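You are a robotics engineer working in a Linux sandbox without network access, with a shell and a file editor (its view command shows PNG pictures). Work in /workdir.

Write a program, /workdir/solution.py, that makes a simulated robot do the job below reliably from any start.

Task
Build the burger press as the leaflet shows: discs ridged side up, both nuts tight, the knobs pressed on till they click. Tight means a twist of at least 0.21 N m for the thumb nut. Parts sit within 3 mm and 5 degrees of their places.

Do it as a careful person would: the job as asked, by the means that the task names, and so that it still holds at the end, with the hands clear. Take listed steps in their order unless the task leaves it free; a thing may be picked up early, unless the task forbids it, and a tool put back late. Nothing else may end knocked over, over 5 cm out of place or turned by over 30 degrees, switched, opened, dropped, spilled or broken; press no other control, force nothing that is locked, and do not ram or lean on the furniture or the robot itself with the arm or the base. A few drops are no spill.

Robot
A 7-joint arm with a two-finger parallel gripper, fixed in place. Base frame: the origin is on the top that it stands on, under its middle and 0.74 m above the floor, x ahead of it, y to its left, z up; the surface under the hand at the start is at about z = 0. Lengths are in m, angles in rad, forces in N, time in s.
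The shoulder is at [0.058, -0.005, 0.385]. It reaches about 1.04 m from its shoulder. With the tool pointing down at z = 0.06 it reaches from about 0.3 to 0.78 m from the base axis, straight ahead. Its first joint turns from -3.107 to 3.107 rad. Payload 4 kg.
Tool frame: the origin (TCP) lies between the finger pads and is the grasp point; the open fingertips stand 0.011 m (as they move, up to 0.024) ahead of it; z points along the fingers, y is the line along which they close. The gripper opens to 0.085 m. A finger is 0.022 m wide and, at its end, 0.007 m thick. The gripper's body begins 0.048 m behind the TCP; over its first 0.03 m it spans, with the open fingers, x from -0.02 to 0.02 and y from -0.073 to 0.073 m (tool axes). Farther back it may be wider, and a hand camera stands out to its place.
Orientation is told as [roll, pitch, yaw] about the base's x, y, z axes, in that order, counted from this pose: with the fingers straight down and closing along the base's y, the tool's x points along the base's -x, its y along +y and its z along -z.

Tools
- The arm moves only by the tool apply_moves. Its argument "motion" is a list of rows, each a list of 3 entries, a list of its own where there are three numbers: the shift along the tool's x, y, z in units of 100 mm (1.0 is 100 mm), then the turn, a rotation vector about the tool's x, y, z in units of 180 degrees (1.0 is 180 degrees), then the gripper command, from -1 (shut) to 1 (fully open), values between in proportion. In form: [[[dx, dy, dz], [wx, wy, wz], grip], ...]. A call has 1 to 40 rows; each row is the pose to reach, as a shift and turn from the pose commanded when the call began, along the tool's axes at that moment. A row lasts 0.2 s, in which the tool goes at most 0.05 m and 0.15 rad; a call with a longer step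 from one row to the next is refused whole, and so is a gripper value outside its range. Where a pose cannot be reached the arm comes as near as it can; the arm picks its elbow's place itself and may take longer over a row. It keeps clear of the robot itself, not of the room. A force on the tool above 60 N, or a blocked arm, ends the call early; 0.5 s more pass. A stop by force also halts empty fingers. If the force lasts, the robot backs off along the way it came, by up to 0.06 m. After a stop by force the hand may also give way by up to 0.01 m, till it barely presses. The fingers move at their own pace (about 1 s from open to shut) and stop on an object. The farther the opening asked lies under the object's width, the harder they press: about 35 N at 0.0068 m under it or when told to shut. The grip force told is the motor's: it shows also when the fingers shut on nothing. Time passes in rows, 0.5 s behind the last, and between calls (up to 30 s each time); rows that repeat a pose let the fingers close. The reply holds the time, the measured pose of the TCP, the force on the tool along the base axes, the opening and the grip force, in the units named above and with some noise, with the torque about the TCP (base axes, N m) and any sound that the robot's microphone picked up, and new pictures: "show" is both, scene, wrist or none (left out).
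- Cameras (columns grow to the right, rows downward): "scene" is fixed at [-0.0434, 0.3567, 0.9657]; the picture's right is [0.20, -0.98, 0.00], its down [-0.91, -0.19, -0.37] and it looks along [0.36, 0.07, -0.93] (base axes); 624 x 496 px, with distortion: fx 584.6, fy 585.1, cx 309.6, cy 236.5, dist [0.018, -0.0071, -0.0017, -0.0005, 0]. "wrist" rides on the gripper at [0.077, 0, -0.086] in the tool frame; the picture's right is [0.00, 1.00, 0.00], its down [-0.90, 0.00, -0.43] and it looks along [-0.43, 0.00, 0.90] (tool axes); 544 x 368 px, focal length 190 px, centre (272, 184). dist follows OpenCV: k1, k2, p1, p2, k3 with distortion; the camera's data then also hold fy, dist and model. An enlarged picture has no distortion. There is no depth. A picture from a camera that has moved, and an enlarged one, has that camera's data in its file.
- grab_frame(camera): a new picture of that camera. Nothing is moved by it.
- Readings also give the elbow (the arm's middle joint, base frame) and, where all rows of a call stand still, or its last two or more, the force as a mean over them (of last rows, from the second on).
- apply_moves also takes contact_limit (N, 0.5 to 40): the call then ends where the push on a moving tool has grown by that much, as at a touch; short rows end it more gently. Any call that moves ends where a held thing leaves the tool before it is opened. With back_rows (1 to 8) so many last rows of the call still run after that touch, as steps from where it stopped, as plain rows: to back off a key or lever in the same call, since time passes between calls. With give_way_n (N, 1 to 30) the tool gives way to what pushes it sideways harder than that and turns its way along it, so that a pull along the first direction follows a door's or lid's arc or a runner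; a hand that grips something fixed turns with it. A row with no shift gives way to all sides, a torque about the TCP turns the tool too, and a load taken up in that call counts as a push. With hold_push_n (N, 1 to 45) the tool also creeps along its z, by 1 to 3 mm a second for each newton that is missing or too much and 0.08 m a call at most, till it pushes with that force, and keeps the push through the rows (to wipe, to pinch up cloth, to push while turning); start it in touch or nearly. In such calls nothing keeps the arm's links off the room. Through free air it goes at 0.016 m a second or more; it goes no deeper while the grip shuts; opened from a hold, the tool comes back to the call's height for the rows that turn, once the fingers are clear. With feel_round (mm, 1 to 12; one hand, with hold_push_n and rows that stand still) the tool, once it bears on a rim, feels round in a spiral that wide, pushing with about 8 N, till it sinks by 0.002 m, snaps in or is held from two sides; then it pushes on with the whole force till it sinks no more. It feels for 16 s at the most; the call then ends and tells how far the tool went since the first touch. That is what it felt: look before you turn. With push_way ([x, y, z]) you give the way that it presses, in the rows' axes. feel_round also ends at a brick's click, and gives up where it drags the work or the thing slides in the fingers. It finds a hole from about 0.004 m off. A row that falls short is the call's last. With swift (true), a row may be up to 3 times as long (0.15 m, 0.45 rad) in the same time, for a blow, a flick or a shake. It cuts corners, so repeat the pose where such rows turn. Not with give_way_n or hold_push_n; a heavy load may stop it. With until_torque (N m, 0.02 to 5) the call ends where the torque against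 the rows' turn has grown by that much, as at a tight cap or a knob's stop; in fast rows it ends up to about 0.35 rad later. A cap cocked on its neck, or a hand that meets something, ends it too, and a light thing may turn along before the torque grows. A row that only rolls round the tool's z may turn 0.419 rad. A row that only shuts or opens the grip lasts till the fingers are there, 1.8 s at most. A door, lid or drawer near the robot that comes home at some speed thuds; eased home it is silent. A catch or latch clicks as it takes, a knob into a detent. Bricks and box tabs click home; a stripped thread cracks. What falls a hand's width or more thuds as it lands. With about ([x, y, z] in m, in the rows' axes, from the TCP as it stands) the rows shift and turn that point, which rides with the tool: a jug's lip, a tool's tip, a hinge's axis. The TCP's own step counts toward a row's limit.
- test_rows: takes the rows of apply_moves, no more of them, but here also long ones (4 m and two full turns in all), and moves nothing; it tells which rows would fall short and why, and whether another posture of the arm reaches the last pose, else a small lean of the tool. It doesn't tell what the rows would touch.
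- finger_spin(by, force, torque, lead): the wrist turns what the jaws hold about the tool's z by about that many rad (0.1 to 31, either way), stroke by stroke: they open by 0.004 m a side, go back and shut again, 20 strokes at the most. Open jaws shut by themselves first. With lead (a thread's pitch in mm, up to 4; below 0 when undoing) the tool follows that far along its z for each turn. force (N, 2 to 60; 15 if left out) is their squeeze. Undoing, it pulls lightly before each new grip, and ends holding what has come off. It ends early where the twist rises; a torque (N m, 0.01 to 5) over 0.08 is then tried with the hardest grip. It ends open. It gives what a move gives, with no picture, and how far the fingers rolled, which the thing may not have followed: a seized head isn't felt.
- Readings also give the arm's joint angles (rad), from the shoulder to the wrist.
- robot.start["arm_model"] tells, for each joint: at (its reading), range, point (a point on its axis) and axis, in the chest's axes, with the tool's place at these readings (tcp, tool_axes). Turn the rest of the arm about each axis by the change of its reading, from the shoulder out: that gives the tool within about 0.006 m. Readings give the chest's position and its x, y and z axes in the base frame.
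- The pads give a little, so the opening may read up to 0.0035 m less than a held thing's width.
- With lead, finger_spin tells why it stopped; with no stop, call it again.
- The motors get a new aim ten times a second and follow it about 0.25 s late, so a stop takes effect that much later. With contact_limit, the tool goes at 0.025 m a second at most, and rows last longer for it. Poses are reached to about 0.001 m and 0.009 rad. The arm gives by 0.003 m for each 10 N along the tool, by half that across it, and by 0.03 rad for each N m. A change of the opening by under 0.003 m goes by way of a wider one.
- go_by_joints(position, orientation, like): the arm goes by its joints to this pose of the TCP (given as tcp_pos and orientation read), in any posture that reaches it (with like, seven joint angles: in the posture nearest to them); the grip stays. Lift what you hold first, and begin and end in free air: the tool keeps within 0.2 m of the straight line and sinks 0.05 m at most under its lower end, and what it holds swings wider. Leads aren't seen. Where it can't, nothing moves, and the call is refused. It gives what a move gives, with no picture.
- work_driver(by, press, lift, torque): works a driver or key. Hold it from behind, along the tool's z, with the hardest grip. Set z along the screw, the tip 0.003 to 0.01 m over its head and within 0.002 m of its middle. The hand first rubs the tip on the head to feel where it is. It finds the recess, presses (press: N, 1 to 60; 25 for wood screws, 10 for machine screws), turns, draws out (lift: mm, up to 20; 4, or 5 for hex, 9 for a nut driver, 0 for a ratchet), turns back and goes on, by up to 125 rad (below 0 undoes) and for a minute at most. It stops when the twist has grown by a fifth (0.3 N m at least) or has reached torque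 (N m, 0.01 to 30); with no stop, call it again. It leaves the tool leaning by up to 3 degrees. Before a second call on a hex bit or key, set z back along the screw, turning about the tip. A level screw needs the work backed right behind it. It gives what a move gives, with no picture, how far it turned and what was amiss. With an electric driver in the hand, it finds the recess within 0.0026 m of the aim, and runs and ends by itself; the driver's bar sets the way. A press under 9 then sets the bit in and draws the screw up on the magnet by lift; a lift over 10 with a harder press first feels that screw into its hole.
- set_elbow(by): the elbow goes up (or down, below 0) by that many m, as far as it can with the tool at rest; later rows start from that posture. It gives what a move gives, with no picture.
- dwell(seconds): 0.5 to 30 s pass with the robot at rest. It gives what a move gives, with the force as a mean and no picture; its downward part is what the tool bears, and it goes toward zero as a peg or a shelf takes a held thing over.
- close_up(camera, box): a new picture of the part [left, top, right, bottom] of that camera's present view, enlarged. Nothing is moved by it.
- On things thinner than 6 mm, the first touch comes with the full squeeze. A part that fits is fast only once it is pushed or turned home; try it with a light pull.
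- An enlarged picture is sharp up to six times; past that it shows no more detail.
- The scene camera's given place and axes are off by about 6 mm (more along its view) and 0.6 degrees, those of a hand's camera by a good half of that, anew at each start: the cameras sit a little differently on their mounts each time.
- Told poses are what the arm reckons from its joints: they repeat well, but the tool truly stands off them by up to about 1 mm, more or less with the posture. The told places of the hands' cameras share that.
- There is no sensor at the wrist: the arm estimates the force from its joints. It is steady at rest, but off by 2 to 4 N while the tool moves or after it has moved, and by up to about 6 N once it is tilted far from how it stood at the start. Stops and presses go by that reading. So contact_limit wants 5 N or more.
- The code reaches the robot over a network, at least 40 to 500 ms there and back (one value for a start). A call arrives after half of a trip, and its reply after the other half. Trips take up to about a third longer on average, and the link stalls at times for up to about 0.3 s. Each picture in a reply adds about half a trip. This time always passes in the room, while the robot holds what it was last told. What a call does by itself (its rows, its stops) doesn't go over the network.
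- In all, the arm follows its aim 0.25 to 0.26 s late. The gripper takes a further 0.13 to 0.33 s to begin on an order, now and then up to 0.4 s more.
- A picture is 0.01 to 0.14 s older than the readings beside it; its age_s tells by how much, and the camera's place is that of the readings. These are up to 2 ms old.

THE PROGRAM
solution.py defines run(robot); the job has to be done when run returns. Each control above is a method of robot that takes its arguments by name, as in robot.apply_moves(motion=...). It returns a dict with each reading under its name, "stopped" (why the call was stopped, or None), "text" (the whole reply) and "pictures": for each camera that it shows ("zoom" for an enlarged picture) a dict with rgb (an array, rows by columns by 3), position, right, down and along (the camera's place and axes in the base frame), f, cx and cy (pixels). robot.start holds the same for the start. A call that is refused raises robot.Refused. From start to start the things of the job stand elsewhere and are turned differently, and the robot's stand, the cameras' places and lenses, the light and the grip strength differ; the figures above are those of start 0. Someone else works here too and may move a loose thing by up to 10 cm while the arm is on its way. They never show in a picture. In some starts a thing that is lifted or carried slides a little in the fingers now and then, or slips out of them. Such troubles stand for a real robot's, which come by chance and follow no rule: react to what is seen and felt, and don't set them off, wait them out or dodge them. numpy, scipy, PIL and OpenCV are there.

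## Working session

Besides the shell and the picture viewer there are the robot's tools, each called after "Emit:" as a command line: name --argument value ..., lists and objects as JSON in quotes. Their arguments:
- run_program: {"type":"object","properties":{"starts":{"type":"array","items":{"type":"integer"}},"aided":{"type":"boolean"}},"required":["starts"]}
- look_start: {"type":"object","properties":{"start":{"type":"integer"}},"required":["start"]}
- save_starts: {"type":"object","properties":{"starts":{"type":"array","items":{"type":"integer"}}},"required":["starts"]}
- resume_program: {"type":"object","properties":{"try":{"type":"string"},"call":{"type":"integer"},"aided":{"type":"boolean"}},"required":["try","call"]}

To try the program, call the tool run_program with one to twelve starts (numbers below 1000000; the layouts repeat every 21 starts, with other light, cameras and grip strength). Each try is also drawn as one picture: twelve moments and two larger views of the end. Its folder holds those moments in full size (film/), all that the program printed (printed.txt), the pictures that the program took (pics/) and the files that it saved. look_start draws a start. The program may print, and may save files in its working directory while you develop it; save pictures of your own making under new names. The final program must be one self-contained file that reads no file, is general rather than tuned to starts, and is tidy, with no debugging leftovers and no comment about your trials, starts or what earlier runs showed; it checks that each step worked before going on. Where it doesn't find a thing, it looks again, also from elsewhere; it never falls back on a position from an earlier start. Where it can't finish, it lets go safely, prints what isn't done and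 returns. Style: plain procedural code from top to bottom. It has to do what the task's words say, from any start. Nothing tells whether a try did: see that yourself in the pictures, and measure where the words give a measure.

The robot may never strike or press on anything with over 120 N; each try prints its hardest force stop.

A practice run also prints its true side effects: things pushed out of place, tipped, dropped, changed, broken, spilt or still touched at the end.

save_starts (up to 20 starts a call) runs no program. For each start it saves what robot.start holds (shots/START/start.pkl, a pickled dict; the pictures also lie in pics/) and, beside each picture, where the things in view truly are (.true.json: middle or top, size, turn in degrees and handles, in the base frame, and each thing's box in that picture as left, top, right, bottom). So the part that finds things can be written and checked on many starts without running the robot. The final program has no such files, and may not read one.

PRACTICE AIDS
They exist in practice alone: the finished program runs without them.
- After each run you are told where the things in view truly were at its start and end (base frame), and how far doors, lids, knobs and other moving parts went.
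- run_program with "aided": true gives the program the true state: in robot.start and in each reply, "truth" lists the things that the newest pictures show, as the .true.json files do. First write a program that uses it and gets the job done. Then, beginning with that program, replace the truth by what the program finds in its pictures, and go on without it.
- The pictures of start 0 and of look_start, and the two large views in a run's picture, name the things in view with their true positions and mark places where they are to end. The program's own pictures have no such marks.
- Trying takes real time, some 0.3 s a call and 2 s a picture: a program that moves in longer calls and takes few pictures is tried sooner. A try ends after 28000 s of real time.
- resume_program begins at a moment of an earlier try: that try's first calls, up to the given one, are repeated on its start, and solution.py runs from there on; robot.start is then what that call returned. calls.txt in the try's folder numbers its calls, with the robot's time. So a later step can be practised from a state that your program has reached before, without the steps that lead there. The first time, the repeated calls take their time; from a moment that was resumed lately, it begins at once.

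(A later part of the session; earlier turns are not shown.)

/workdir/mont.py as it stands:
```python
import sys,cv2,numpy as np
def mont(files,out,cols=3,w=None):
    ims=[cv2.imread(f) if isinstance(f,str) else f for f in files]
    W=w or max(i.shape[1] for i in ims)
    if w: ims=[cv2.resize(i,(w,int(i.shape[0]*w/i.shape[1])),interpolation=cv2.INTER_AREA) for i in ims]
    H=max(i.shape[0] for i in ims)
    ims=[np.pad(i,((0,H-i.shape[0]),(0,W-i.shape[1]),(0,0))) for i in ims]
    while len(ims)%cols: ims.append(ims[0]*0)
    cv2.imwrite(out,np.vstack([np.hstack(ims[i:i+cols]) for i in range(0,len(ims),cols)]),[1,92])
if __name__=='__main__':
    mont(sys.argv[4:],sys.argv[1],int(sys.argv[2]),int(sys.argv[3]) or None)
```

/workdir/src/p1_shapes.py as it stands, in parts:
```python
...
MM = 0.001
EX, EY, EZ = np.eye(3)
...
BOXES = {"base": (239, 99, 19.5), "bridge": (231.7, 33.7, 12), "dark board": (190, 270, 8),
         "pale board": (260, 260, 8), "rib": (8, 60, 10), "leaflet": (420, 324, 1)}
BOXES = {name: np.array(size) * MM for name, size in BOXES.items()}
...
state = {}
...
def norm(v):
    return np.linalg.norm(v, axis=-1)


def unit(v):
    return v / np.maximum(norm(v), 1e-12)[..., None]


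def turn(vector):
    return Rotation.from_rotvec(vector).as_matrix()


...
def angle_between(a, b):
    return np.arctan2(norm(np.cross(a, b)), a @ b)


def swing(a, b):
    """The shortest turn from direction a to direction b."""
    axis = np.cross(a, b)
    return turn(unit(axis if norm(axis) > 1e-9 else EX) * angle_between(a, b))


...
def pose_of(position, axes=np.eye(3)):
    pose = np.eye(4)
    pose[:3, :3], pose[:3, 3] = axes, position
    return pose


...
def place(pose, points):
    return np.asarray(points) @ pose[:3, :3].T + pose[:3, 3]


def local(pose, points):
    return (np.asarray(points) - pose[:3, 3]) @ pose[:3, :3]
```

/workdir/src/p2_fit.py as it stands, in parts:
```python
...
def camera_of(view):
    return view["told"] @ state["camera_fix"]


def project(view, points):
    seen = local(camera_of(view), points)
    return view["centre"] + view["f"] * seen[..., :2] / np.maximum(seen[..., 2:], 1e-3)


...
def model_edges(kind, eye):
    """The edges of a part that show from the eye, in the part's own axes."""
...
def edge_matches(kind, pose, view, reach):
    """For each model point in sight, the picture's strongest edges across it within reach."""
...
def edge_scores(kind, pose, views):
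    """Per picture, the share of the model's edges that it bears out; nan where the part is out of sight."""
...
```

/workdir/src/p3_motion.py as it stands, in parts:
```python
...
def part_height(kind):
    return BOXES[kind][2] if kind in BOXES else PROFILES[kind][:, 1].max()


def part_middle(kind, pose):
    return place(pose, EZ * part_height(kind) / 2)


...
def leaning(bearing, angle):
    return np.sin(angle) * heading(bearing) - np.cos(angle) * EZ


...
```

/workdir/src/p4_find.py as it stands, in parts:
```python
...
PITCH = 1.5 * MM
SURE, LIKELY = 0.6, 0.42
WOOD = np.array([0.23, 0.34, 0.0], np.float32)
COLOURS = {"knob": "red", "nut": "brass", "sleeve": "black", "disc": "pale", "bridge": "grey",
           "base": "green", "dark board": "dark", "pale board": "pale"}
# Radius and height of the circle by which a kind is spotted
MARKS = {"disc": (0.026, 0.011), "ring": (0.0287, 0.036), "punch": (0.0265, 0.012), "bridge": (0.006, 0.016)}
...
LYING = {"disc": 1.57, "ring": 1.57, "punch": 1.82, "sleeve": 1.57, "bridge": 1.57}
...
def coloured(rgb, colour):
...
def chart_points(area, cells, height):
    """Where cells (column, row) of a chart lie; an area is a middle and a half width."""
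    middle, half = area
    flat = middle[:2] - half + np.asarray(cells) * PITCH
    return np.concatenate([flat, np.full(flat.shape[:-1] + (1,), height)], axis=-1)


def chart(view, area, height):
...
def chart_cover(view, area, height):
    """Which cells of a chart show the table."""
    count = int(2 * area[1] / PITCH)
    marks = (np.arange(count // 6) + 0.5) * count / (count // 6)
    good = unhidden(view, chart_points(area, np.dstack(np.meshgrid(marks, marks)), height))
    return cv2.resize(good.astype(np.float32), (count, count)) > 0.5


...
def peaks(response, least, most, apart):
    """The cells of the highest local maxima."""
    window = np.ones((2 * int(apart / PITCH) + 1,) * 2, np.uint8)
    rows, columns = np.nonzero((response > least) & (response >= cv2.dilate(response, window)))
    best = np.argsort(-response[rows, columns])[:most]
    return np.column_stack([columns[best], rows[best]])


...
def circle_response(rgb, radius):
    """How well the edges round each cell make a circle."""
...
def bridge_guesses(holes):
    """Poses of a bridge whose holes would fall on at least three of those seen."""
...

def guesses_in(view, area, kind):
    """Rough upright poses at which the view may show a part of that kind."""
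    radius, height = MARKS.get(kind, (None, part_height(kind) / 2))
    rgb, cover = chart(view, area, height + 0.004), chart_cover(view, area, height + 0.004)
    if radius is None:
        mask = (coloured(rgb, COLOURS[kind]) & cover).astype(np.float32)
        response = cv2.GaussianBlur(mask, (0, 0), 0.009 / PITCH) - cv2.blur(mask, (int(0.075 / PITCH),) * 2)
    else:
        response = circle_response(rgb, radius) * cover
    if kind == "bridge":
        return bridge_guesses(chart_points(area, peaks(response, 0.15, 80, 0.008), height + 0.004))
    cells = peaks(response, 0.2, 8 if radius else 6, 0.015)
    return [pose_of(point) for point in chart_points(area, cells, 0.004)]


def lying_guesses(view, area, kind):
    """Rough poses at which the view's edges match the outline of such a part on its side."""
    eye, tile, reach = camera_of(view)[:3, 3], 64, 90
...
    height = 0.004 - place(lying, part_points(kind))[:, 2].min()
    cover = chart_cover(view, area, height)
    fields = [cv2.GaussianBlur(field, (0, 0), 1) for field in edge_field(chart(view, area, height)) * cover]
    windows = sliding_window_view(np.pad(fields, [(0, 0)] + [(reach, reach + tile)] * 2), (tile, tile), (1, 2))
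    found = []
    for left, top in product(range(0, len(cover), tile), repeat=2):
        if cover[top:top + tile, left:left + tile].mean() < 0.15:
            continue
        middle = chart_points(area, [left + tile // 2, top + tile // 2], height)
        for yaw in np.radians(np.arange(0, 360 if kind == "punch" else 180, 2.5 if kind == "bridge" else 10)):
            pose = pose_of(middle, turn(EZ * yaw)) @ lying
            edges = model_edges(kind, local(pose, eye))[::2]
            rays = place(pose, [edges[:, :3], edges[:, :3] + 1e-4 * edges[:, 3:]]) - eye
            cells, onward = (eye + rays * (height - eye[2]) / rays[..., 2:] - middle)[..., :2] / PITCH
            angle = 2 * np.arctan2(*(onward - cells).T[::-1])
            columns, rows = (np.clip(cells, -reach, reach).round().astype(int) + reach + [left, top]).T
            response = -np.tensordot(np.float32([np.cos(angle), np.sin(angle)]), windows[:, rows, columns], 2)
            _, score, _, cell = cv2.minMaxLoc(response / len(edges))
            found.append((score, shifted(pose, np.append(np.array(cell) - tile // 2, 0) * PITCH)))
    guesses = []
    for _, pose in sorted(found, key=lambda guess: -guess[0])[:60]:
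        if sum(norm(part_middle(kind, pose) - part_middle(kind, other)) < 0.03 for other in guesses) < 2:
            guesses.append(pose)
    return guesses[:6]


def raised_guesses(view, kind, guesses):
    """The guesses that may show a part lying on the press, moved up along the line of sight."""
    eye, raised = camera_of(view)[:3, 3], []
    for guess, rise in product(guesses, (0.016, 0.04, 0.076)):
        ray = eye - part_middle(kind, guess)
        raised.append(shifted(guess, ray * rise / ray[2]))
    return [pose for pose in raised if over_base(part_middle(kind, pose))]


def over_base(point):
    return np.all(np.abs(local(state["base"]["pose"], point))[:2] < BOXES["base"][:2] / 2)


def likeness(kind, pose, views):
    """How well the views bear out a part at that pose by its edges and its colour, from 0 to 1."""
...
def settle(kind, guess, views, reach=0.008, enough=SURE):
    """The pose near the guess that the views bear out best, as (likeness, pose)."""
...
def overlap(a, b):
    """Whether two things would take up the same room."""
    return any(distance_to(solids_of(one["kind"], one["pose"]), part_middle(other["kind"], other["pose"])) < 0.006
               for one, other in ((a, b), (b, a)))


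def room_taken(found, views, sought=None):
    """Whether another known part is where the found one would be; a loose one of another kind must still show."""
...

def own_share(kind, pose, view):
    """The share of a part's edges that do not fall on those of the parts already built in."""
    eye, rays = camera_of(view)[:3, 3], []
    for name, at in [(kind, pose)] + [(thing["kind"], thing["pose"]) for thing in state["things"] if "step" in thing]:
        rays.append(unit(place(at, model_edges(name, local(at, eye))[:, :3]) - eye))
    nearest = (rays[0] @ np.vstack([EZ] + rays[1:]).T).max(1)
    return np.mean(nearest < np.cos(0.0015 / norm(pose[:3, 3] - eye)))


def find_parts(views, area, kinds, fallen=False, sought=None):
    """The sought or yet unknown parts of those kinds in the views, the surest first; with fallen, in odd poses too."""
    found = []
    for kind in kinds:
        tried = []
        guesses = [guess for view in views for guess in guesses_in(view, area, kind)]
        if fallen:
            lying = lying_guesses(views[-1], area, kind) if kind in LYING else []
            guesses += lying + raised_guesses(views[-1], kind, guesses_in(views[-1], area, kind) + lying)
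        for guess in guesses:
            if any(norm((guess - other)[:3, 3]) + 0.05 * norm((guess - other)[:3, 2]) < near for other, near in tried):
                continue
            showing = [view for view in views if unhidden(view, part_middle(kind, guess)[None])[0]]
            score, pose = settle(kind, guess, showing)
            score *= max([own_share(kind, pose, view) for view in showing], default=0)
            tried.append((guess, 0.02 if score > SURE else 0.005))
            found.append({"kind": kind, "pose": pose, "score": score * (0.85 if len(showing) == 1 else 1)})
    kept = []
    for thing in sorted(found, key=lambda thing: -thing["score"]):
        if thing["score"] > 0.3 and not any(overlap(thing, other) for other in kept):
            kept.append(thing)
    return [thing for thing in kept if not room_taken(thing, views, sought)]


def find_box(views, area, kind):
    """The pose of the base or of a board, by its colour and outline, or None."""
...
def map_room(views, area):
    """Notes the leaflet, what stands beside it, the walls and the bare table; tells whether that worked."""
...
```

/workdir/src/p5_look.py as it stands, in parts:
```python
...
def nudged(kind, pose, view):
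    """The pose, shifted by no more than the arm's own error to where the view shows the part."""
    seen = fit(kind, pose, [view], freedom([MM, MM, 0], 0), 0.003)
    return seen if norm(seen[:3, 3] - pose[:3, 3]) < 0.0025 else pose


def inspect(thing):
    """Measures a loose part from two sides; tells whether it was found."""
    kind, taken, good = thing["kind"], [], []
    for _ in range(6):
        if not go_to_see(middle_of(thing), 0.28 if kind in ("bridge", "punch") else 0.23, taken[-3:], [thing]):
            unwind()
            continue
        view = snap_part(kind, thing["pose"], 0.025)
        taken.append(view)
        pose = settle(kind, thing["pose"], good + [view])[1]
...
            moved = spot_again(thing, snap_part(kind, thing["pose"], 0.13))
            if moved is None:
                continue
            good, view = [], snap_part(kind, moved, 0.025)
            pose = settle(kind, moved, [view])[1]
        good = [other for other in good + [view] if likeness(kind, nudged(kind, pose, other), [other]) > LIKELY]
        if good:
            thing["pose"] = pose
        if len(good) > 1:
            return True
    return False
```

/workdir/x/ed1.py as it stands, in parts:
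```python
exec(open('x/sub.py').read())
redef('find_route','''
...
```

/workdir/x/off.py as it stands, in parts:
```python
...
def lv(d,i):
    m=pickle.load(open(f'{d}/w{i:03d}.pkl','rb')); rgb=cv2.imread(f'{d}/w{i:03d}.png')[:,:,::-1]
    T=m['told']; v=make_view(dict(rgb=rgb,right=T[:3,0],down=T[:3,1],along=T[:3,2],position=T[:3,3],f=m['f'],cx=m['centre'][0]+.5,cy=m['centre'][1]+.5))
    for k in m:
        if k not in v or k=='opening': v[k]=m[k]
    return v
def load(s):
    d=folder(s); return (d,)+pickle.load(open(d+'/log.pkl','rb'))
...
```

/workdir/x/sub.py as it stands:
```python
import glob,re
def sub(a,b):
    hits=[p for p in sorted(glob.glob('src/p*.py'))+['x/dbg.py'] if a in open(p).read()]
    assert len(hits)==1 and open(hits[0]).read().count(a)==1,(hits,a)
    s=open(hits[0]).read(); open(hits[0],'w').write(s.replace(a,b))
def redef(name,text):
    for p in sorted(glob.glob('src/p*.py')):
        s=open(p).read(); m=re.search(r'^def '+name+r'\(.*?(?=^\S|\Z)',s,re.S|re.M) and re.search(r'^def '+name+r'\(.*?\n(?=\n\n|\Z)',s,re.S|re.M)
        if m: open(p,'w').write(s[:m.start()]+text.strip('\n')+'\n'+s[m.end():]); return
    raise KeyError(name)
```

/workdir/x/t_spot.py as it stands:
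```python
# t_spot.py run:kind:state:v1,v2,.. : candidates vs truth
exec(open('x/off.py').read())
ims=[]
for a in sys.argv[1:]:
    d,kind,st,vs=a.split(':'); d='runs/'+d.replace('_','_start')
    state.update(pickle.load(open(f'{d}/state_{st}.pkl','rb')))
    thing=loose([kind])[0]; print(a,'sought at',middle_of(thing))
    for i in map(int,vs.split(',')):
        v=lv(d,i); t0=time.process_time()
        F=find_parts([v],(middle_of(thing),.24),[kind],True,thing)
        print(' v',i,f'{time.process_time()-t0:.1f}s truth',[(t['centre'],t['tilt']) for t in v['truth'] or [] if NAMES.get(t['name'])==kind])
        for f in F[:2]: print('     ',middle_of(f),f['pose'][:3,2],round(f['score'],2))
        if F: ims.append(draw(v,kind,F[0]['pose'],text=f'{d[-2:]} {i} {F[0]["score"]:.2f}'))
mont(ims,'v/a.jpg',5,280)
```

```bash
cd /workdir && export OMP_NUM_THREADS=1 OPENBLAS_NUM_THREADS=1 && python3 x/t_spot.py 025_37:punch:524:202,204,206,208,210,213 025_28:bridge:469:140,142,144 025_30:sleeve:391:115,118,121 025_33:ring:189:51,54,57 025_40:nut:748:205,207,209
```

```text
025_37:punch:524:202,204,206,208,210,213 sought at [ 0.329 -0.011  0.05 ]
 v 202 2.8s truth [([0.398, 0.04, 0.064], 82), ([0.607, 0.198, 0.058], 0)]
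 v 204 3.3s truth [([0.398, 0.04, 0.064], 82), ([0.607, 0.198, 0.058], 0)]
 v 206 3.0s truth [([0.398, 0.04, 0.064], 82), ([0.607, 0.198, 0.058], 0)]
      [0.313 0.099 0.026] [-0.592  0.798 -0.108] 0.4
 v 208 3.8s truth [([0.398, 0.04, 0.064], 82), ([0.607, 0.198, 0.058], 0)]
      [ 0.44  -0.053  0.023] [ 0.591 -0.786 -0.183] 0.33
 v 210 3.3s truth [([0.398, 0.04, 0.064], 82), ([0.607, 0.198, 0.058], 0)]
      [ 0.414 -0.074  0.015] [ 0.555 -0.726 -0.406] 0.33
 v 213 4.3s truth [([0.398, 0.04, 0.064], 82), ([0.607, 0.198, 0.058], 0)]
      [0.448 0.065 0.095] [ 0.578 -0.78  -0.24 ] 0.32
025_28:bridge:469:140,142,144 sought at [ 0.373 -0.009  0.006]
 v 140 2.4s truth [([0.325, -0.084, 0.017], 90)]
      [ 0.325 -0.084  0.017] [0.762 0.646 0.042] 0.81
      [0.233 0.011 0.022] [0.705 0.709 0.024] 0.34
 v 142 2.4s truth [([0.325, -0.084, 0.017], 90)]
      [0.51  0.134 0.021] [0.634 0.64  0.434] 0.4
      [ 0.325 -0.084  0.017] [-0.763 -0.646  0.006] 0.34
 v 144 2.2s truth [([0.325, -0.084, 0.017], 90)]
      [ 0.325 -0.083  0.017] [-0.763 -0.646  0.006] 0.42
025_30:sleeve:391:115,118,121 sought at [0.287 0.071 0.024]
 v 115 2.2s truth [([0.445, -0.11, 0.044], 0), ([0.322, -0.066, 0.01], 90)]
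      [0.372 0.217 0.033] [-0.751  0.592  0.293] 0.37
 v 118 2.5s truth [([0.445, -0.11, 0.044], 0), ([0.322, -0.066, 0.01], 90)]
      [0.32  0.167 0.032] [-0.69   0.677  0.254] 0.37
 v 121 2.8s truth [([0.445, -0.11, 0.044], 0), ([0.322, -0.066, 0.01], 90)]
      [ 0.323 -0.07   0.007] [ 0.679 -0.735  0.009] 0.49
      [ 0.308 -0.028  0.051] [-0.588  0.787  0.186] 0.35
025_33:ring:189:51,54,57 sought at [ 0.366 -0.097  0.018]
 v 51 1.3s truth [([0.116, -0.083, 0.029], 90), ([0.406, 0.1, 0.018], 0)]
      [ 0.43  -0.151  0.052] [0.175 0.972 0.156] 0.35
 v 54 2.6s truth [([0.116, -0.083, 0.029], 90), ([0.406, 0.1, 0.018], 0)]
      [ 0.261 -0.099  0.048] [ 0.531 -0.847  0.015] 0.49
      [ 0.256 -0.059  0.074] [ 0.534 -0.846  0.014] 0.37
 v 57 2.4s truth [([0.116, -0.083, 0.029], 90), ([0.406, 0.1, 0.018], 0)]
      [ 0.511 -0.109  0.032] [-0.211 -0.977  0.02 ] 0.52
      [ 0.436 -0.093  0.11 ] [-0.226 -0.974  0.02 ] 0.45
025_40:nut:748:205,207,209 sought at [ 0.318 -0.262  0.009]
 v 205 0.6s truth []
      [ 0.425 -0.298  0.009] [-0.007  0.011 -1.   ] 0.58
 v 207 0.0s truth []
 v 209 0.3s truth []
      [ 0.423 -0.296  0.006] [ 0.046 -0.032  0.998] 0.52
```

View /workdir/v/a.jpg

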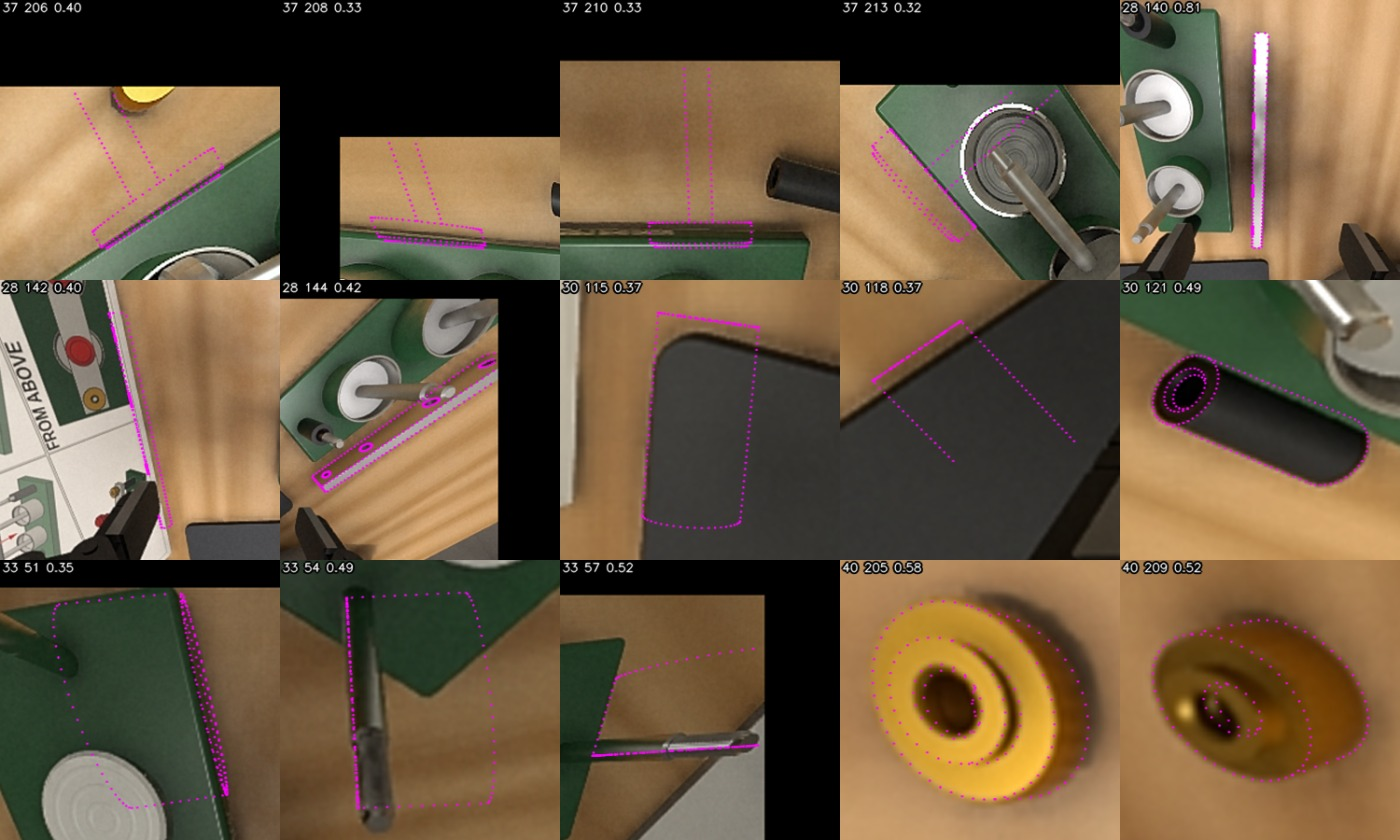

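```bash
cd /workdir && export OMP_NUM_THREADS=1 OPENBLAS_NUM_THREADS=1 && cat > x/t37.py <<'E'
exec(open('x/off.py').read())
d='runs/025_start37'; state.update(pickle.load(open(f'{d}/state_524.pkl','rb')))
V=[lv(d,i) for i in (202,204,206,208,210,213)]
best=[]
for a in np.arange(24)*np.pi/12:
    g=pose_of([.398,.04,.064],swing(EZ,-leaning(a,np.radians(82))))@pose_of(-EZ*.05)
    best.append(settle('punch',g,V,enough=0))
s,P=max(best,key=lambda b:b[0]); print(s,part_middle('punch',P),P[:3,2],edge_scores('punch',P,V))
ims=[]
for v in V:
    print([round(own_share('punch',P,v),2)],[round(norm(project(v,part_middle('punch',g))-project(v,part_middle('punch',P)))) for g in lying_guesses(v,(np.array([.329,-.011,0]),.24),'punch')])
    im=v['rgb'][:,:,::-1].copy(); e=model_edges('punch',local(P,camera_of(v)[:3,3]))
    for p in project(v,place(P,e[:,:3])): cv2.circle(im,(int(p[0]),int(p[1])),0,(255,0,255),-1)
    ims.append(im)
mont(ims,'v/a.jpg',3,480)
E
python3 x/t37.py
```

```text
0.6522100760179619 [0.398 0.041 0.063] [0.78  0.612 0.132] [0.486 0.606 0.708 0.762 0.502 0.563]
[np.float64(0.71)] [68, 75, 172, 146, 37, 243]
[np.float64(0.68)] [55, 79, 60, 48, 184, 197]
[np.float64(0.62)] [65, 25, 155, 218, 197, 101]
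[np.float64(0.64)] [27, 55, 20, 43, 223, 31]
[np.float64(0.69)] [155, 54, 50, 145, 221, 230]
[np.float64(0.76)] [80, 63, 172, 171, 79, 76]
```

View /workdir/v/a.jpg

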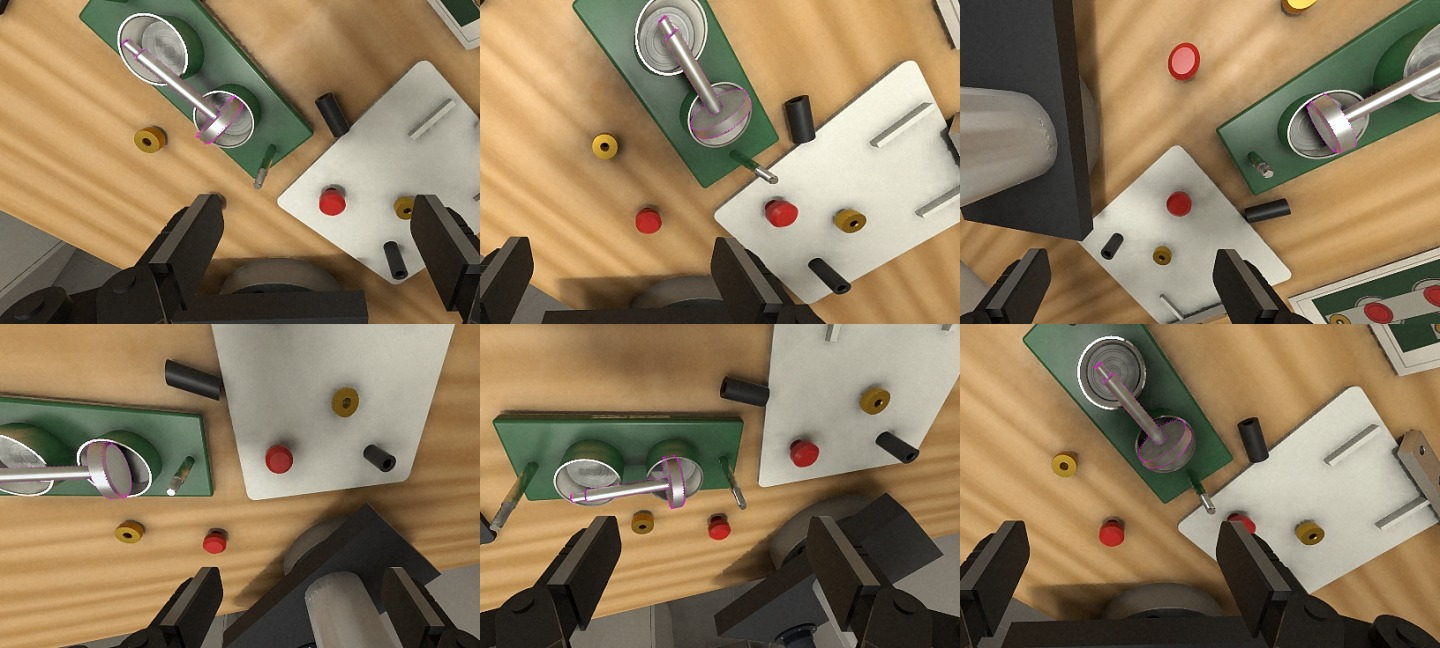

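```bash
cd /workdir && export OMP_NUM_THREADS=1 OPENBLAS_NUM_THREADS=1 && cat > x/ed2.py <<'E'
exec(open('x/sub.py').read())
redef('edge_scores','''
def edge_support(found):
    """How well the picture bears out each of the matched points, from 0 to 1."""
    blur = max(0.8, 0.25 * MM * np.median(norm(found["pull"])))
    return (found["strength"] * np.exp(-0.5 * (found["offset"] / blur) ** 2)).max(1)


def edge_scores(kind, pose, views):
    """Per picture, the share of the model's edges that it bears out; nan where the part is out of sight."""
    matches = (edge_matches(kind, pose, view, MM) for view in views)
    return np.array([edge_support(found).mean() if found else np.nan for found in matches])
''')
redef('own_share','''
def own_share(kind, pose, view):
    """How much of a part's likeness is left when crowded edges count once, and those of the press not at all."""
    found, eye = edge_matches(kind, pose, view, MM), camera_of(view)[:3, 3]
    if found is None:
        return 0.0
    press = [place(thing["pose"], model_edges(thing["kind"], local(thing["pose"], eye))[:, :3])
             for thing in state["things"] if "step" in thing or thing is state["base"]]
    rays, near = unit(found["points"] - eye), np.cos(0.0015 / norm(pose[:3, 3] - eye))
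    weights, support = 1 / (rays @ rays.T > near).sum(1), edge_support(found)
    own = weights * ((rays @ unit(np.vstack(press) - eye).T).max(1) < near)
    return min(own @ support / max(own.sum(), 0.7 * weights.sum() / found["share"]) / (support.mean() + 1e-9), 1)
''')
redef('guesses_in','''
def upright_guesses(view, area, kind, floor):
    """Rough poses at which the view may show a part of that kind standing at that height."""
    radius, height = MARKS.get(kind, (None, part_height(kind) / 2))
    rgb, cover = chart(view, area, floor + height), chart_cover(view, area, floor + height)
    if radius is None:
        mask = (coloured(rgb, COLOURS[kind]) & cover).astype(np.float32)
        response = cv2.GaussianBlur(mask, (0, 0), 0.009 / PITCH) - cv2.blur(mask, (int(0.075 / PITCH),) * 2)
    else:
        response = circle_response(rgb, radius) * cover
    if kind == "bridge":
        return bridge_guesses(chart_points(area, peaks(response, 0.15, 80, 0.008), floor + height))
    cells = peaks(response, 0.2, 8 if radius else 6, 0.015)
    return [pose_of(point) for point in chart_points(area, cells, floor)]
''')
sub('''def lying_guesses(view, area, kind):
    """Rough poses at which the view's edges match the outline of such a part on its side."""
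    eye, tile, reach = camera_of(view)[:3, 3], 64, 90
    lying = pose_of([0, 0, 0], turn(EX * LYING[kind])) @ pose_of(-EZ * part_height(kind) / 2)
    height = 0.004 - ''','''def lying_guesses(view, area, kind, floor, tilt):
    """Rough poses at which the view's edges match the outline of such a part on its side."""
    eye, tile, reach = camera_of(view)[:3, 3], 64, 90
    lying = pose_of([0, 0, 0], turn(EX * tilt)) @ pose_of(-EZ * part_height(kind) / 2)
    height = floor - ''')
redef('raised_guesses','''
def fallen_guesses(view, area, kind):
    """Rough poses at which the view may show a part that has fallen over, or onto the press."""
    press, guesses = (state["base"]["pose"][:3, 3], 0.144), []
    for floor in (0.02, 0.04, 0.056, 0.08):
        guesses += upright_guesses(view, press, kind, floor)
        if kind in LYING and floor < 0.05:
            guesses += lying_guesses(view, press, kind, floor, 1.5)
    guesses = [pose for pose in guesses if over_base(part_middle(kind, pose))]
    return (lying_guesses(view, area, kind, FLOOR, LYING[kind]) if kind in LYING else []) + guesses
''')
sub('''        guesses = [guess for view in views for guess in guesses_in(view, area, kind)]
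        if fallen:
            lying = lying_guesses(views[-1], area, kind) if kind in LYING else []
            guesses += lying + raised_guesses(views[-1], kind, guesses_in(views[-1], area, kind) + lying)
''','''        guesses = [guess for view in views for guess in upright_guesses(view, area, kind, FLOOR)]
        if fallen:
            guesses += fallen_guesses(views[-1], area, kind)
''')
sub('''SURE, LIKELY = 0.6, 0.42
''','''SURE, LIKELY = 0.6, 0.42
# Midway between the table and the top of a board
FLOOR = 4 * MM
''')
sub('''[:2] < BOXES["base"][:2] / 2)''','''[:2] < BOXES["base"][:2] / 2 + 0.005)''')
E
python3 x/ed2.py && python3 x/t_spot.py 025_37:punch:524:202,204,206,208,210,213 025_28:bridge:469:140,142,144 025_30:sleeve:391:115,118,121 025_33:ring:189:51,54,57 025_40:nut:748:205,209 025_26:bridge:424:113 | cut -c1-110; cat x/t_parts.py x/t_lying.py
```

```text
025_37:punch:524:202,204,206,208,210,213 sought at [ 0.329 -0.011  0.05 ]
 v 202 4.1s truth [([0.398, 0.04, 0.064], 82), ([0.607, 0.198, 0.058], 0)]
 v 204 4.2s truth [([0.398, 0.04, 0.064], 82), ([0.607, 0.198, 0.058], 0)]
 v 206 3.8s truth [([0.398, 0.04, 0.064], 82), ([0.607, 0.198, 0.058], 0)]
 v 208 4.5s truth [([0.398, 0.04, 0.064], 82), ([0.607, 0.198, 0.058], 0)]
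 v 210 4.9s truth [([0.398, 0.04, 0.064], 82), ([0.607, 0.198, 0.058], 0)]
 v 213 4.4s truth [([0.398, 0.04, 0.064], 82), ([0.607, 0.198, 0.058], 0)]
025_28:bridge:469:140,142,144 sought at [ 0.373 -0.009  0.006]
 v 140 3.9s truth [([0.325, -0.084, 0.017], 90)]
      [ 0.325 -0.084  0.017] [0.762 0.646 0.042] 0.81
 v 142 3.9s truth [([0.325, -0.084, 0.017], 90)]
      [ 0.325 -0.084  0.017] [-0.763 -0.646  0.006] 0.37
      [0.51  0.134 0.021] [0.634 0.64  0.434] 0.34
 v 144 3.2s truth [([0.325, -0.084, 0.017], 90)]
      [ 0.325 -0.083  0.017] [-0.763 -0.646  0.006] 0.43
025_30:sleeve:391:115,118,121 sought at [0.287 0.071 0.024]
 v 115 3.0s truth [([0.445, -0.11, 0.044], 0), ([0.322, -0.066, 0.01], 90)]
 v 118 2.4s truth [([0.445, -0.11, 0.044], 0), ([0.322, -0.066, 0.01], 90)]
 v 121 3.4s truth [([0.445, -0.11, 0.044], 0), ([0.322, -0.066, 0.01], 90)]
      [ 0.323 -0.07   0.007] [ 0.679 -0.735  0.009] 0.49
      [ 0.315 -0.026  0.054] [ 0.705 -0.699  0.119] 0.36
025_33:ring:189:51,54,57 sought at [ 0.366 -0.097  0.018]
 v 51 2.0s truth [([0.116, -0.083, 0.029], 90), ([0.406, 0.1, 0.018], 0)]
 v 54 3.0s truth [([0.116, -0.083, 0.029], 90), ([0.406, 0.1, 0.018], 0)]
 v 57 2.9s truth [([0.116, -0.083, 0.029], 90), ([0.406, 0.1, 0.018], 0)]
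      [ 0.511 -0.109  0.032] [-0.211 -0.977  0.02 ] 0.44
025_40:nut:748:205,209 sought at [ 0.318 -0.262  0.009]
 v 205 0.6s truth []
      [ 0.425 -0.298  0.009] [-0.007  0.011 -1.   ] 0.58
 v 209 0.3s truth []
      [ 0.423 -0.296  0.006] [ 0.046 -0.032  0.998] 0.52
025_26:bridge:424:113 sought at [0.385 0.234 0.006]
 v 113 4.2s truth [([0.432, 0.24, 0.026], 0)]
      [0.432 0.239 0.026] [ 0.004 -0.002  1.   ] 0.61
exec(open('x/off.py').read())
from multiprocessing import Pool
cv2.setNumThreads(1)
KINDS=['disc','ring','punch','sleeve','bridge','nut','knob']
def one(s):
    d,wide,T,out=load(s); fix,got=pickle.load(open(f'x/cache/fine{s}.pkl','rb')); state['camera_fix']=fix
    state.update(pickle.load(open(f'x/cache/room{s}.pkl','rb')))
    W=[lv(d,i) for i in wide]; t0=time.time()
    F=find_parts(W,state['area'],KINDS); txt=f'{s:2d} '; used=[]
    for k in KINDS:
        txt+=k[:2]+':'
        for t in T:
            if NAMES.get(t['name'])==k:
                m=[f for f in F if f['kind']==k and norm(part_middle(k,f['pose'])-t['centre'])<.015]
                if not m: txt+='MISS,'; continue
                f=m[0]; used.append(id(f)); e=norm(part_middle(k,f['pose'])-t['centre'])*1e3; tl=np.degrees(angle_between(f['pose'][:3,2],EZ))
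                txt+=f"{f['score']*100:.0f}"+(f'({e:.0f}mm)' if e>4 else '')+(f"[{tl:.0f}/{t['tilt']}]" if abs(tl-t['tilt'])>12 else '')+','
        txt+=' '
    txt+=' FP '+' '.join(f"{f['kind'][:2]}{f['score']*100:.0f}"+(str(f['pose'][:2,3].round(2)) if f['score']>.4 else '') for f in [f for f in F if id(f) not in used][:5])
    return txt+f' {time.time()-t0:.0f}s'
if __name__=='__main__':
    for l in Pool(2).map(one,[int(a) for a in sys.argv[1:]] or range(21)): print(l)
exec(open('x/off.py').read())
d='runs/019_start1'
f=sorted(glob.glob(d+'/state_*.pkl'),key=lambda f:int(f.split('_')[-1][:-4]))[-1]; print(f)
state.update(pickle.load(open(f,'rb')))
state['things']=[t for t in state['things'] if t['kind']!='punch' or 'step' in t]
th=dict(kind='punch',pose=pose_of([.4487,-.035,0]))
PROFILES['shaft']=np.array([(6,20),(6, 86.5), (4.5, 88), (4, 88), (4, 98.8), (2.8, 100), (0, 100)])*MM
ims=[]
for i in (79,81,83,85,87,89,90,91):
    v=lv(d,i); t=time.time()
    r=find_parts([v],(middle_of(th),.24) if i<89 else state['area'],['punch'],True)
    print(i,round(time.time()-t,1))
    for x in r[:4]:
        print('   ',round(x['score'],2),middle_of(x).round(3).tolist(),round(x['pose'][2,2],2),is_another(th,x['pose']),edge_scores('rod',x['pose'],[v]),edge_scores('shaft',x['pose'],[v]))
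        ims.append(draw(v,'punch',x['pose'],200,text=f"{i} {x['score']:.2f}"))
import numpy as np
while len(ims)%6: ims.append(ims[0]*0)
cv2.imwrite('v/a.jpg',np.vstack([np.hstack(ims[k:k+6]) for k in range(0,len(ims),6)]))
```

```bash
cd /workdir && export OMP_NUM_THREADS=1 OPENBLAS_NUM_THREADS=1 && cat > x/t37.py <<'E'
exec(open('x/off.py').read())
d='runs/025_start37'; state.update(pickle.load(open(f'{d}/state_524.pkl','rb')))
V=[lv(d,i) for i in (202,204,206,208,210,213)]
P=pose_of([.398,.041,.063],swing(EZ,unit(np.array([.78,.612,.132]))))@pose_of(-EZ*.05); s,P=settle('punch',P,V)
for v in V:
    G=fallen_guesses(v,(np.array([.329,-.011,0]),.24),'punch')
    G.sort(key=lambda g:norm(part_middle('punch',g)-part_middle('punch',P))+.05*norm(g[:3,2]-P[:3,2]))
    print(len(G),round(own_share('punch',P,v),2),room_taken(dict(kind='punch',pose=P),[v]),[(((part_middle('punch',g)-part_middle('punch',P))*1e3).round().tolist(),round(float(angle_between(g[:3,2],P[:3,2])),2),round(float(settle('punch',g,[v])[0]),2)) for g in G[:2]])
E
python3 x/t37.py
```

```text
29 1 True [([31.0, 12.0, 7.0], 1.44, 0.38), ([24.0, 51.0, 6.0], 1.08, 0.26)]
32 0.92 True [([-0.0, 5.0, 6.0], 0.07, 0.34), ([-9.0, 5.0, 6.0], 0.22, 0.26)]
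28 0.7 True [([-6.0, 2.0, 6.0], 0.07, 0.71), ([-2.0, -6.0, 6.0], 0.15, 0.71)]
38 0.76 True [([-3.0, -7.0, 6.0], 0.07, 0.56), ([3.0, 6.0, -14.0], 0.07, 0.71)]
38 0.88 True [([9.0, -10.0, 6.0], 0.07, 0.4), ([-8.0, 8.0, -14.0], 0.07, 0.42)]
30 1 True [([3.0, 2.0, 6.0], 0.07, 0.55), ([-3.0, -4.0, -14.0], 0.15, 0.56)]
```

```bash
cd /workdir && export OMP_NUM_THREADS=1 OPENBLAS_NUM_THREADS=1 && cat > x/ed3.py <<'E'
exec(open('x/sub.py').read())
redef('room_taken','''
def is_another(found, views, sought=None):
    """Whether what was found is just the press, or a known part that is still in its place."""
    for other in state["things"]:
        if other is not sought and other is not state["base"] and overlap(found, other):
            if other["kind"] == found["kind"]:
                return True
            if "step" not in other:
                score, pose = settle(other["kind"], other["pose"], views)
                if score > LIKELY and overlap(found, dict(other, pose=pose)):
                    return True
    return all(own_share(found["kind"], found["pose"], view) < 0.5 for view in views)
''')
sub('not room_taken(thing, views, sought)','not is_another(thing, views, sought)')
sub('''        pose = settle(kind, thing["pose"], good + [view])[1]
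        if likeness(kind, nudged(kind, pose, view), [view]) < LIKELY or room_taken(dict(thing, pose=pose), [view], thing):
''','''        pose = settle(kind, thing["pose"], good + [view])[1]
        seen = dict(thing, pose=nudged(kind, pose, view))
        if likeness(kind, seen["pose"], [view]) < LIKELY or is_another(seen, [view], thing):
''')
E
python3 x/ed3.py && python3 x/t_spot.py 025_37:punch:524:202,204,206,208,210,213 | cut -c1-110; timeout 550 python3 x/t_room.py raw | tail -22 | cut -c1-150
```

```text
025_37:punch:524:202,204,206,208,210,213 sought at [ 0.329 -0.011  0.05 ]
 v 202 5.3s truth [([0.398, 0.04, 0.064], 82), ([0.607, 0.198, 0.058], 0)]
 v 204 5.5s truth [([0.398, 0.04, 0.064], 82), ([0.607, 0.198, 0.058], 0)]
 v 206 4.8s truth [([0.398, 0.04, 0.064], 82), ([0.607, 0.198, 0.058], 0)]
      [0.396 0.041 0.069] [0.78  0.61  0.139] 0.45
 v 208 5.7s truth [([0.398, 0.04, 0.064], 82), ([0.607, 0.198, 0.058], 0)]
      [0.399 0.042 0.061] [0.779 0.613 0.129] 0.48
 v 210 6.6s truth [([0.398, 0.04, 0.064], 82), ([0.607, 0.198, 0.058], 0)]
      [0.388 0.047 0.047] [0.736 0.677 0.027] 0.35
      [0.405 0.033 0.072] [0.776 0.62  0.118] 0.34
 v 213 5.4s truth [([0.398, 0.04, 0.064], 82), ([0.607, 0.198, 0.058], 0)]
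      [0.398 0.041 0.064] [0.784 0.608 0.127] 0.48
0 foot [-5. 78.] 0.5 [-0.31, -1.48, 1.79] | 5.1 -0.2 | 6.0 -0.2 | 6.1 -0.2 3s
1 foot [ 6. 72.] -0.6 [-0.31, -1.85, 1.68] | 3.1 -0.3 | 2.7 -0.5 | 5.7 -0.5 4s
2 foot [-0. 74.] 0.1 [-0.31, -1.76, 1.79] | 3.3 -0.0 | 4.9 0.2 | 5.7 0.1 4s
3 foot [ 1. 64.] -0.2 [-0.31, -1.71, 1.79] | 6.0 0.1 | 5.0 0.5 | 4.5 -0.2 4s
4 foot [ 4. 68.] 0.3 [-0.31, -1.83, 1.72] | 6.1 0.2 | 6.4 0.1 | 2.5 -0.0 4s
5 foot [-2. 66.] 0.9 [-0.31, -1.83, 1.7] | 5.3 0.5 | 4.7 -0.3 | 5.3 0.3 4s
6 foot [-1. 75.] -0.2 [-0.31, -1.87, 1.65] | 3.0 0.3 | 3.5 0.1 | 5.1 0.2 3s
7 foot [-0. 73.] 0.4 [-0.31, -1.84, 1.74] | 1.0 -0.1 | 1.6 0.1 | 2.4 0.2 4s
8 foot [ 1. 72.] 0.0 [-0.31, -1.53, 1.79] | 1.8 0.0 | 1.7 -0.0 | 0.7 -0.1 4s
9 foot [ 1. 67.] 0.1 [-0.31, -1.82, 1.75] | 2.7 -0.0 | 1.6 0.4 | 2.1 0.0 4s
10 foot [ 1. 74.] 0.4 [-0.31, -1.59, 1.79] | 6.4 0.1 | 9.2 0.3 | 5.8 0.1 4s
11 foot [-0. 71.] -0.5 [-0.31, -1.7, 1.78] | 5.0 0.0 | 2.1 -0.7 | 4.2 -0.2 4s
12 foot [ 0. 71.] -0.1 [-0.31, -1.79, 1.78] | 0.8 -0.9 | 2.1 -0.5 | 0.8 -0.3 4s
13 foot [ 6. 73.] -0.2 [-0.31, -1.7, 1.79] | 3.1 0.0 | 6.6 -0.1 | 2.9 -0.1 4s
14 foot [ 4. 81.] 0.1 [-0.31, -1.85, 1.65] | 8.2 0.3 | 6.6 0.6 | 10.6 0.5 4s
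15 foot [ 6. 70.] 0.4 [-0.31, -1.81, 1.68] | 8.8 -0.0 | 11.7 -0.5 | 9.6 0.0 4s
16 foot [-3. 71.] -0.2 [-0.31, -1.69, 1.52] | 3.2 -0.3 | 3.3 0.1 | 3.1 0.1 2s
17 foot [ 1. 72.] -0.3 [-0.31, -1.86, 1.62] | 2.3 0.3 | 0.6 0.1 | 2.6 0.2 3s
18 foot [ 5. 71.] -0.2 [-0.31, -1.73, 1.79] | 5.0 -0.4 | 6.6 -0.3 | 5.6 -0.3 4s
19 foot [-1. 65.] 0.0 [-0.31, -1.64, 1.8] | 5.4 0.0 | 7.1 0.1 | 5.3 0.4 3s
20 foot [-3. 70.] 0.2 [-0.31, -1.88, 1.67] | 4.2 0.3 | 5.5 0.2 | 6.0 0.0 3s
```

```bash
cd /workdir && export OMP_NUM_THREADS=1 OPENBLAS_NUM_THREADS=1 && python3 - <<'E'
s=open('x/t_parts.py').read()
s=s.replace("""t0=time.time()
""","""t0=time.time()
    map_room(W,state['area']); state['base']=dict(kind='base',pose=find_box(W,state['area'],'base')); state['things']=[state['base']]
""")
open('x/t_parts.py','w').write(s)
E
timeout 570 python3 x/t_parts.py | cut -c1-190
```

```text
 0 di:56(5mm),57, ri:59,64, pu:57,61, sl:63,66, br:69, nu:54,60, kn:57,62,  FP  16s
 1 di:53,57, ri:58,59, pu:52,57, sl:52,59, br:57(7mm), nu:59,56, kn:52,57,  FP  30s
 2 di:57,63, ri:72,68, pu:75,68, sl:66,66, br:56, nu:74,46, kn:63,64,  FP  21s
 3 di:52,60, ri:67,60, pu:66,67, sl:73,67, br:67, nu:69(4mm),52, kn:62,70,  FP  18s
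 4 di:63,57, ri:66,69, pu:73,73, sl:72,74, br:72, nu:72,57, kn:70,75,  FP  19s
 5 di:56,55, ri:69,72, pu:73,72, sl:74,76, br:82, nu:61,77, kn:77,75,  FP  21s
 6 di:64,64, ri:76,82, pu:78,72, sl:75,80, br:81, nu:80,66, kn:70,73,  FP  14s
 7 di:59,60, ri:66,68, pu:73,73, sl:65,76, br:83, nu:81,64, kn:66,72,  FP sl32 sl31 17s
 8 di:62,64, ri:59,67, pu:73,74, sl:72,78, br:77, nu:71,82, kn:72,68,  FP  18s
 9 di:59,64, ri:75,76, pu:60,75, sl:75,74, br:84, nu:74,76, kn:59,72,  FP sl37 19s
10 di:63,72, ri:72,72, pu:66,74, sl:77,66, br:76, nu:65,81, kn:60,82,  FP br35 18s
11 di:68,66, ri:80,79, pu:80,76, sl:73,77, br:94, nu:66,73, kn:66,75,  FP  18s
12 di:52,56, ri:59,57, pu:68,65, sl:60,71, br:70, nu:70,67, kn:47,53,  FP  21s
13 di:58,53, ri:68,70, pu:69,67, sl:75,72, br:78, nu:64,80, kn:67,61,  FP sl34 16s
14 di:49,57, ri:53,54, pu:51,54, sl:73,67, br:68, nu:66,60, kn:57,67,  FP  25s
15 di:58,56, ri:63,61, pu:70,64, sl:57,66, br:77, nu:52,60, kn:52,63,  FP  18s
16 di:54,43, ri:60,58, pu:64,65(4mm), sl:44(12mm),MISS, br:MISS, nu:55(7mm),80, kn:71,42(7mm),  FP sl48[ 0.37 -0.08] sl38 sl37 8s
17 di:66,55, ri:67,64, pu:71,65, sl:61,60, br:84, nu:64,60, kn:65,66,  FP  14s
18 di:51,51, ri:62,62, pu:71,73, sl:54,70, br:74, nu:67,64, kn:44(9mm),  FP sl51[0.82 0.6 ] sl34 20s
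19 di:59(7mm),50(6mm), ri:67(5mm),65(5mm), pu:54(5mm),52, sl:67(5mm),63, br:73(4mm), nu:72(4mm),74(5mm), kn:72,66(4mm),  FP  20s
20 di:59,57, ri:73,73, pu:73,77, sl:77,80, br:79, nu:72,71, kn:73,52,  FP sl36 21s
```

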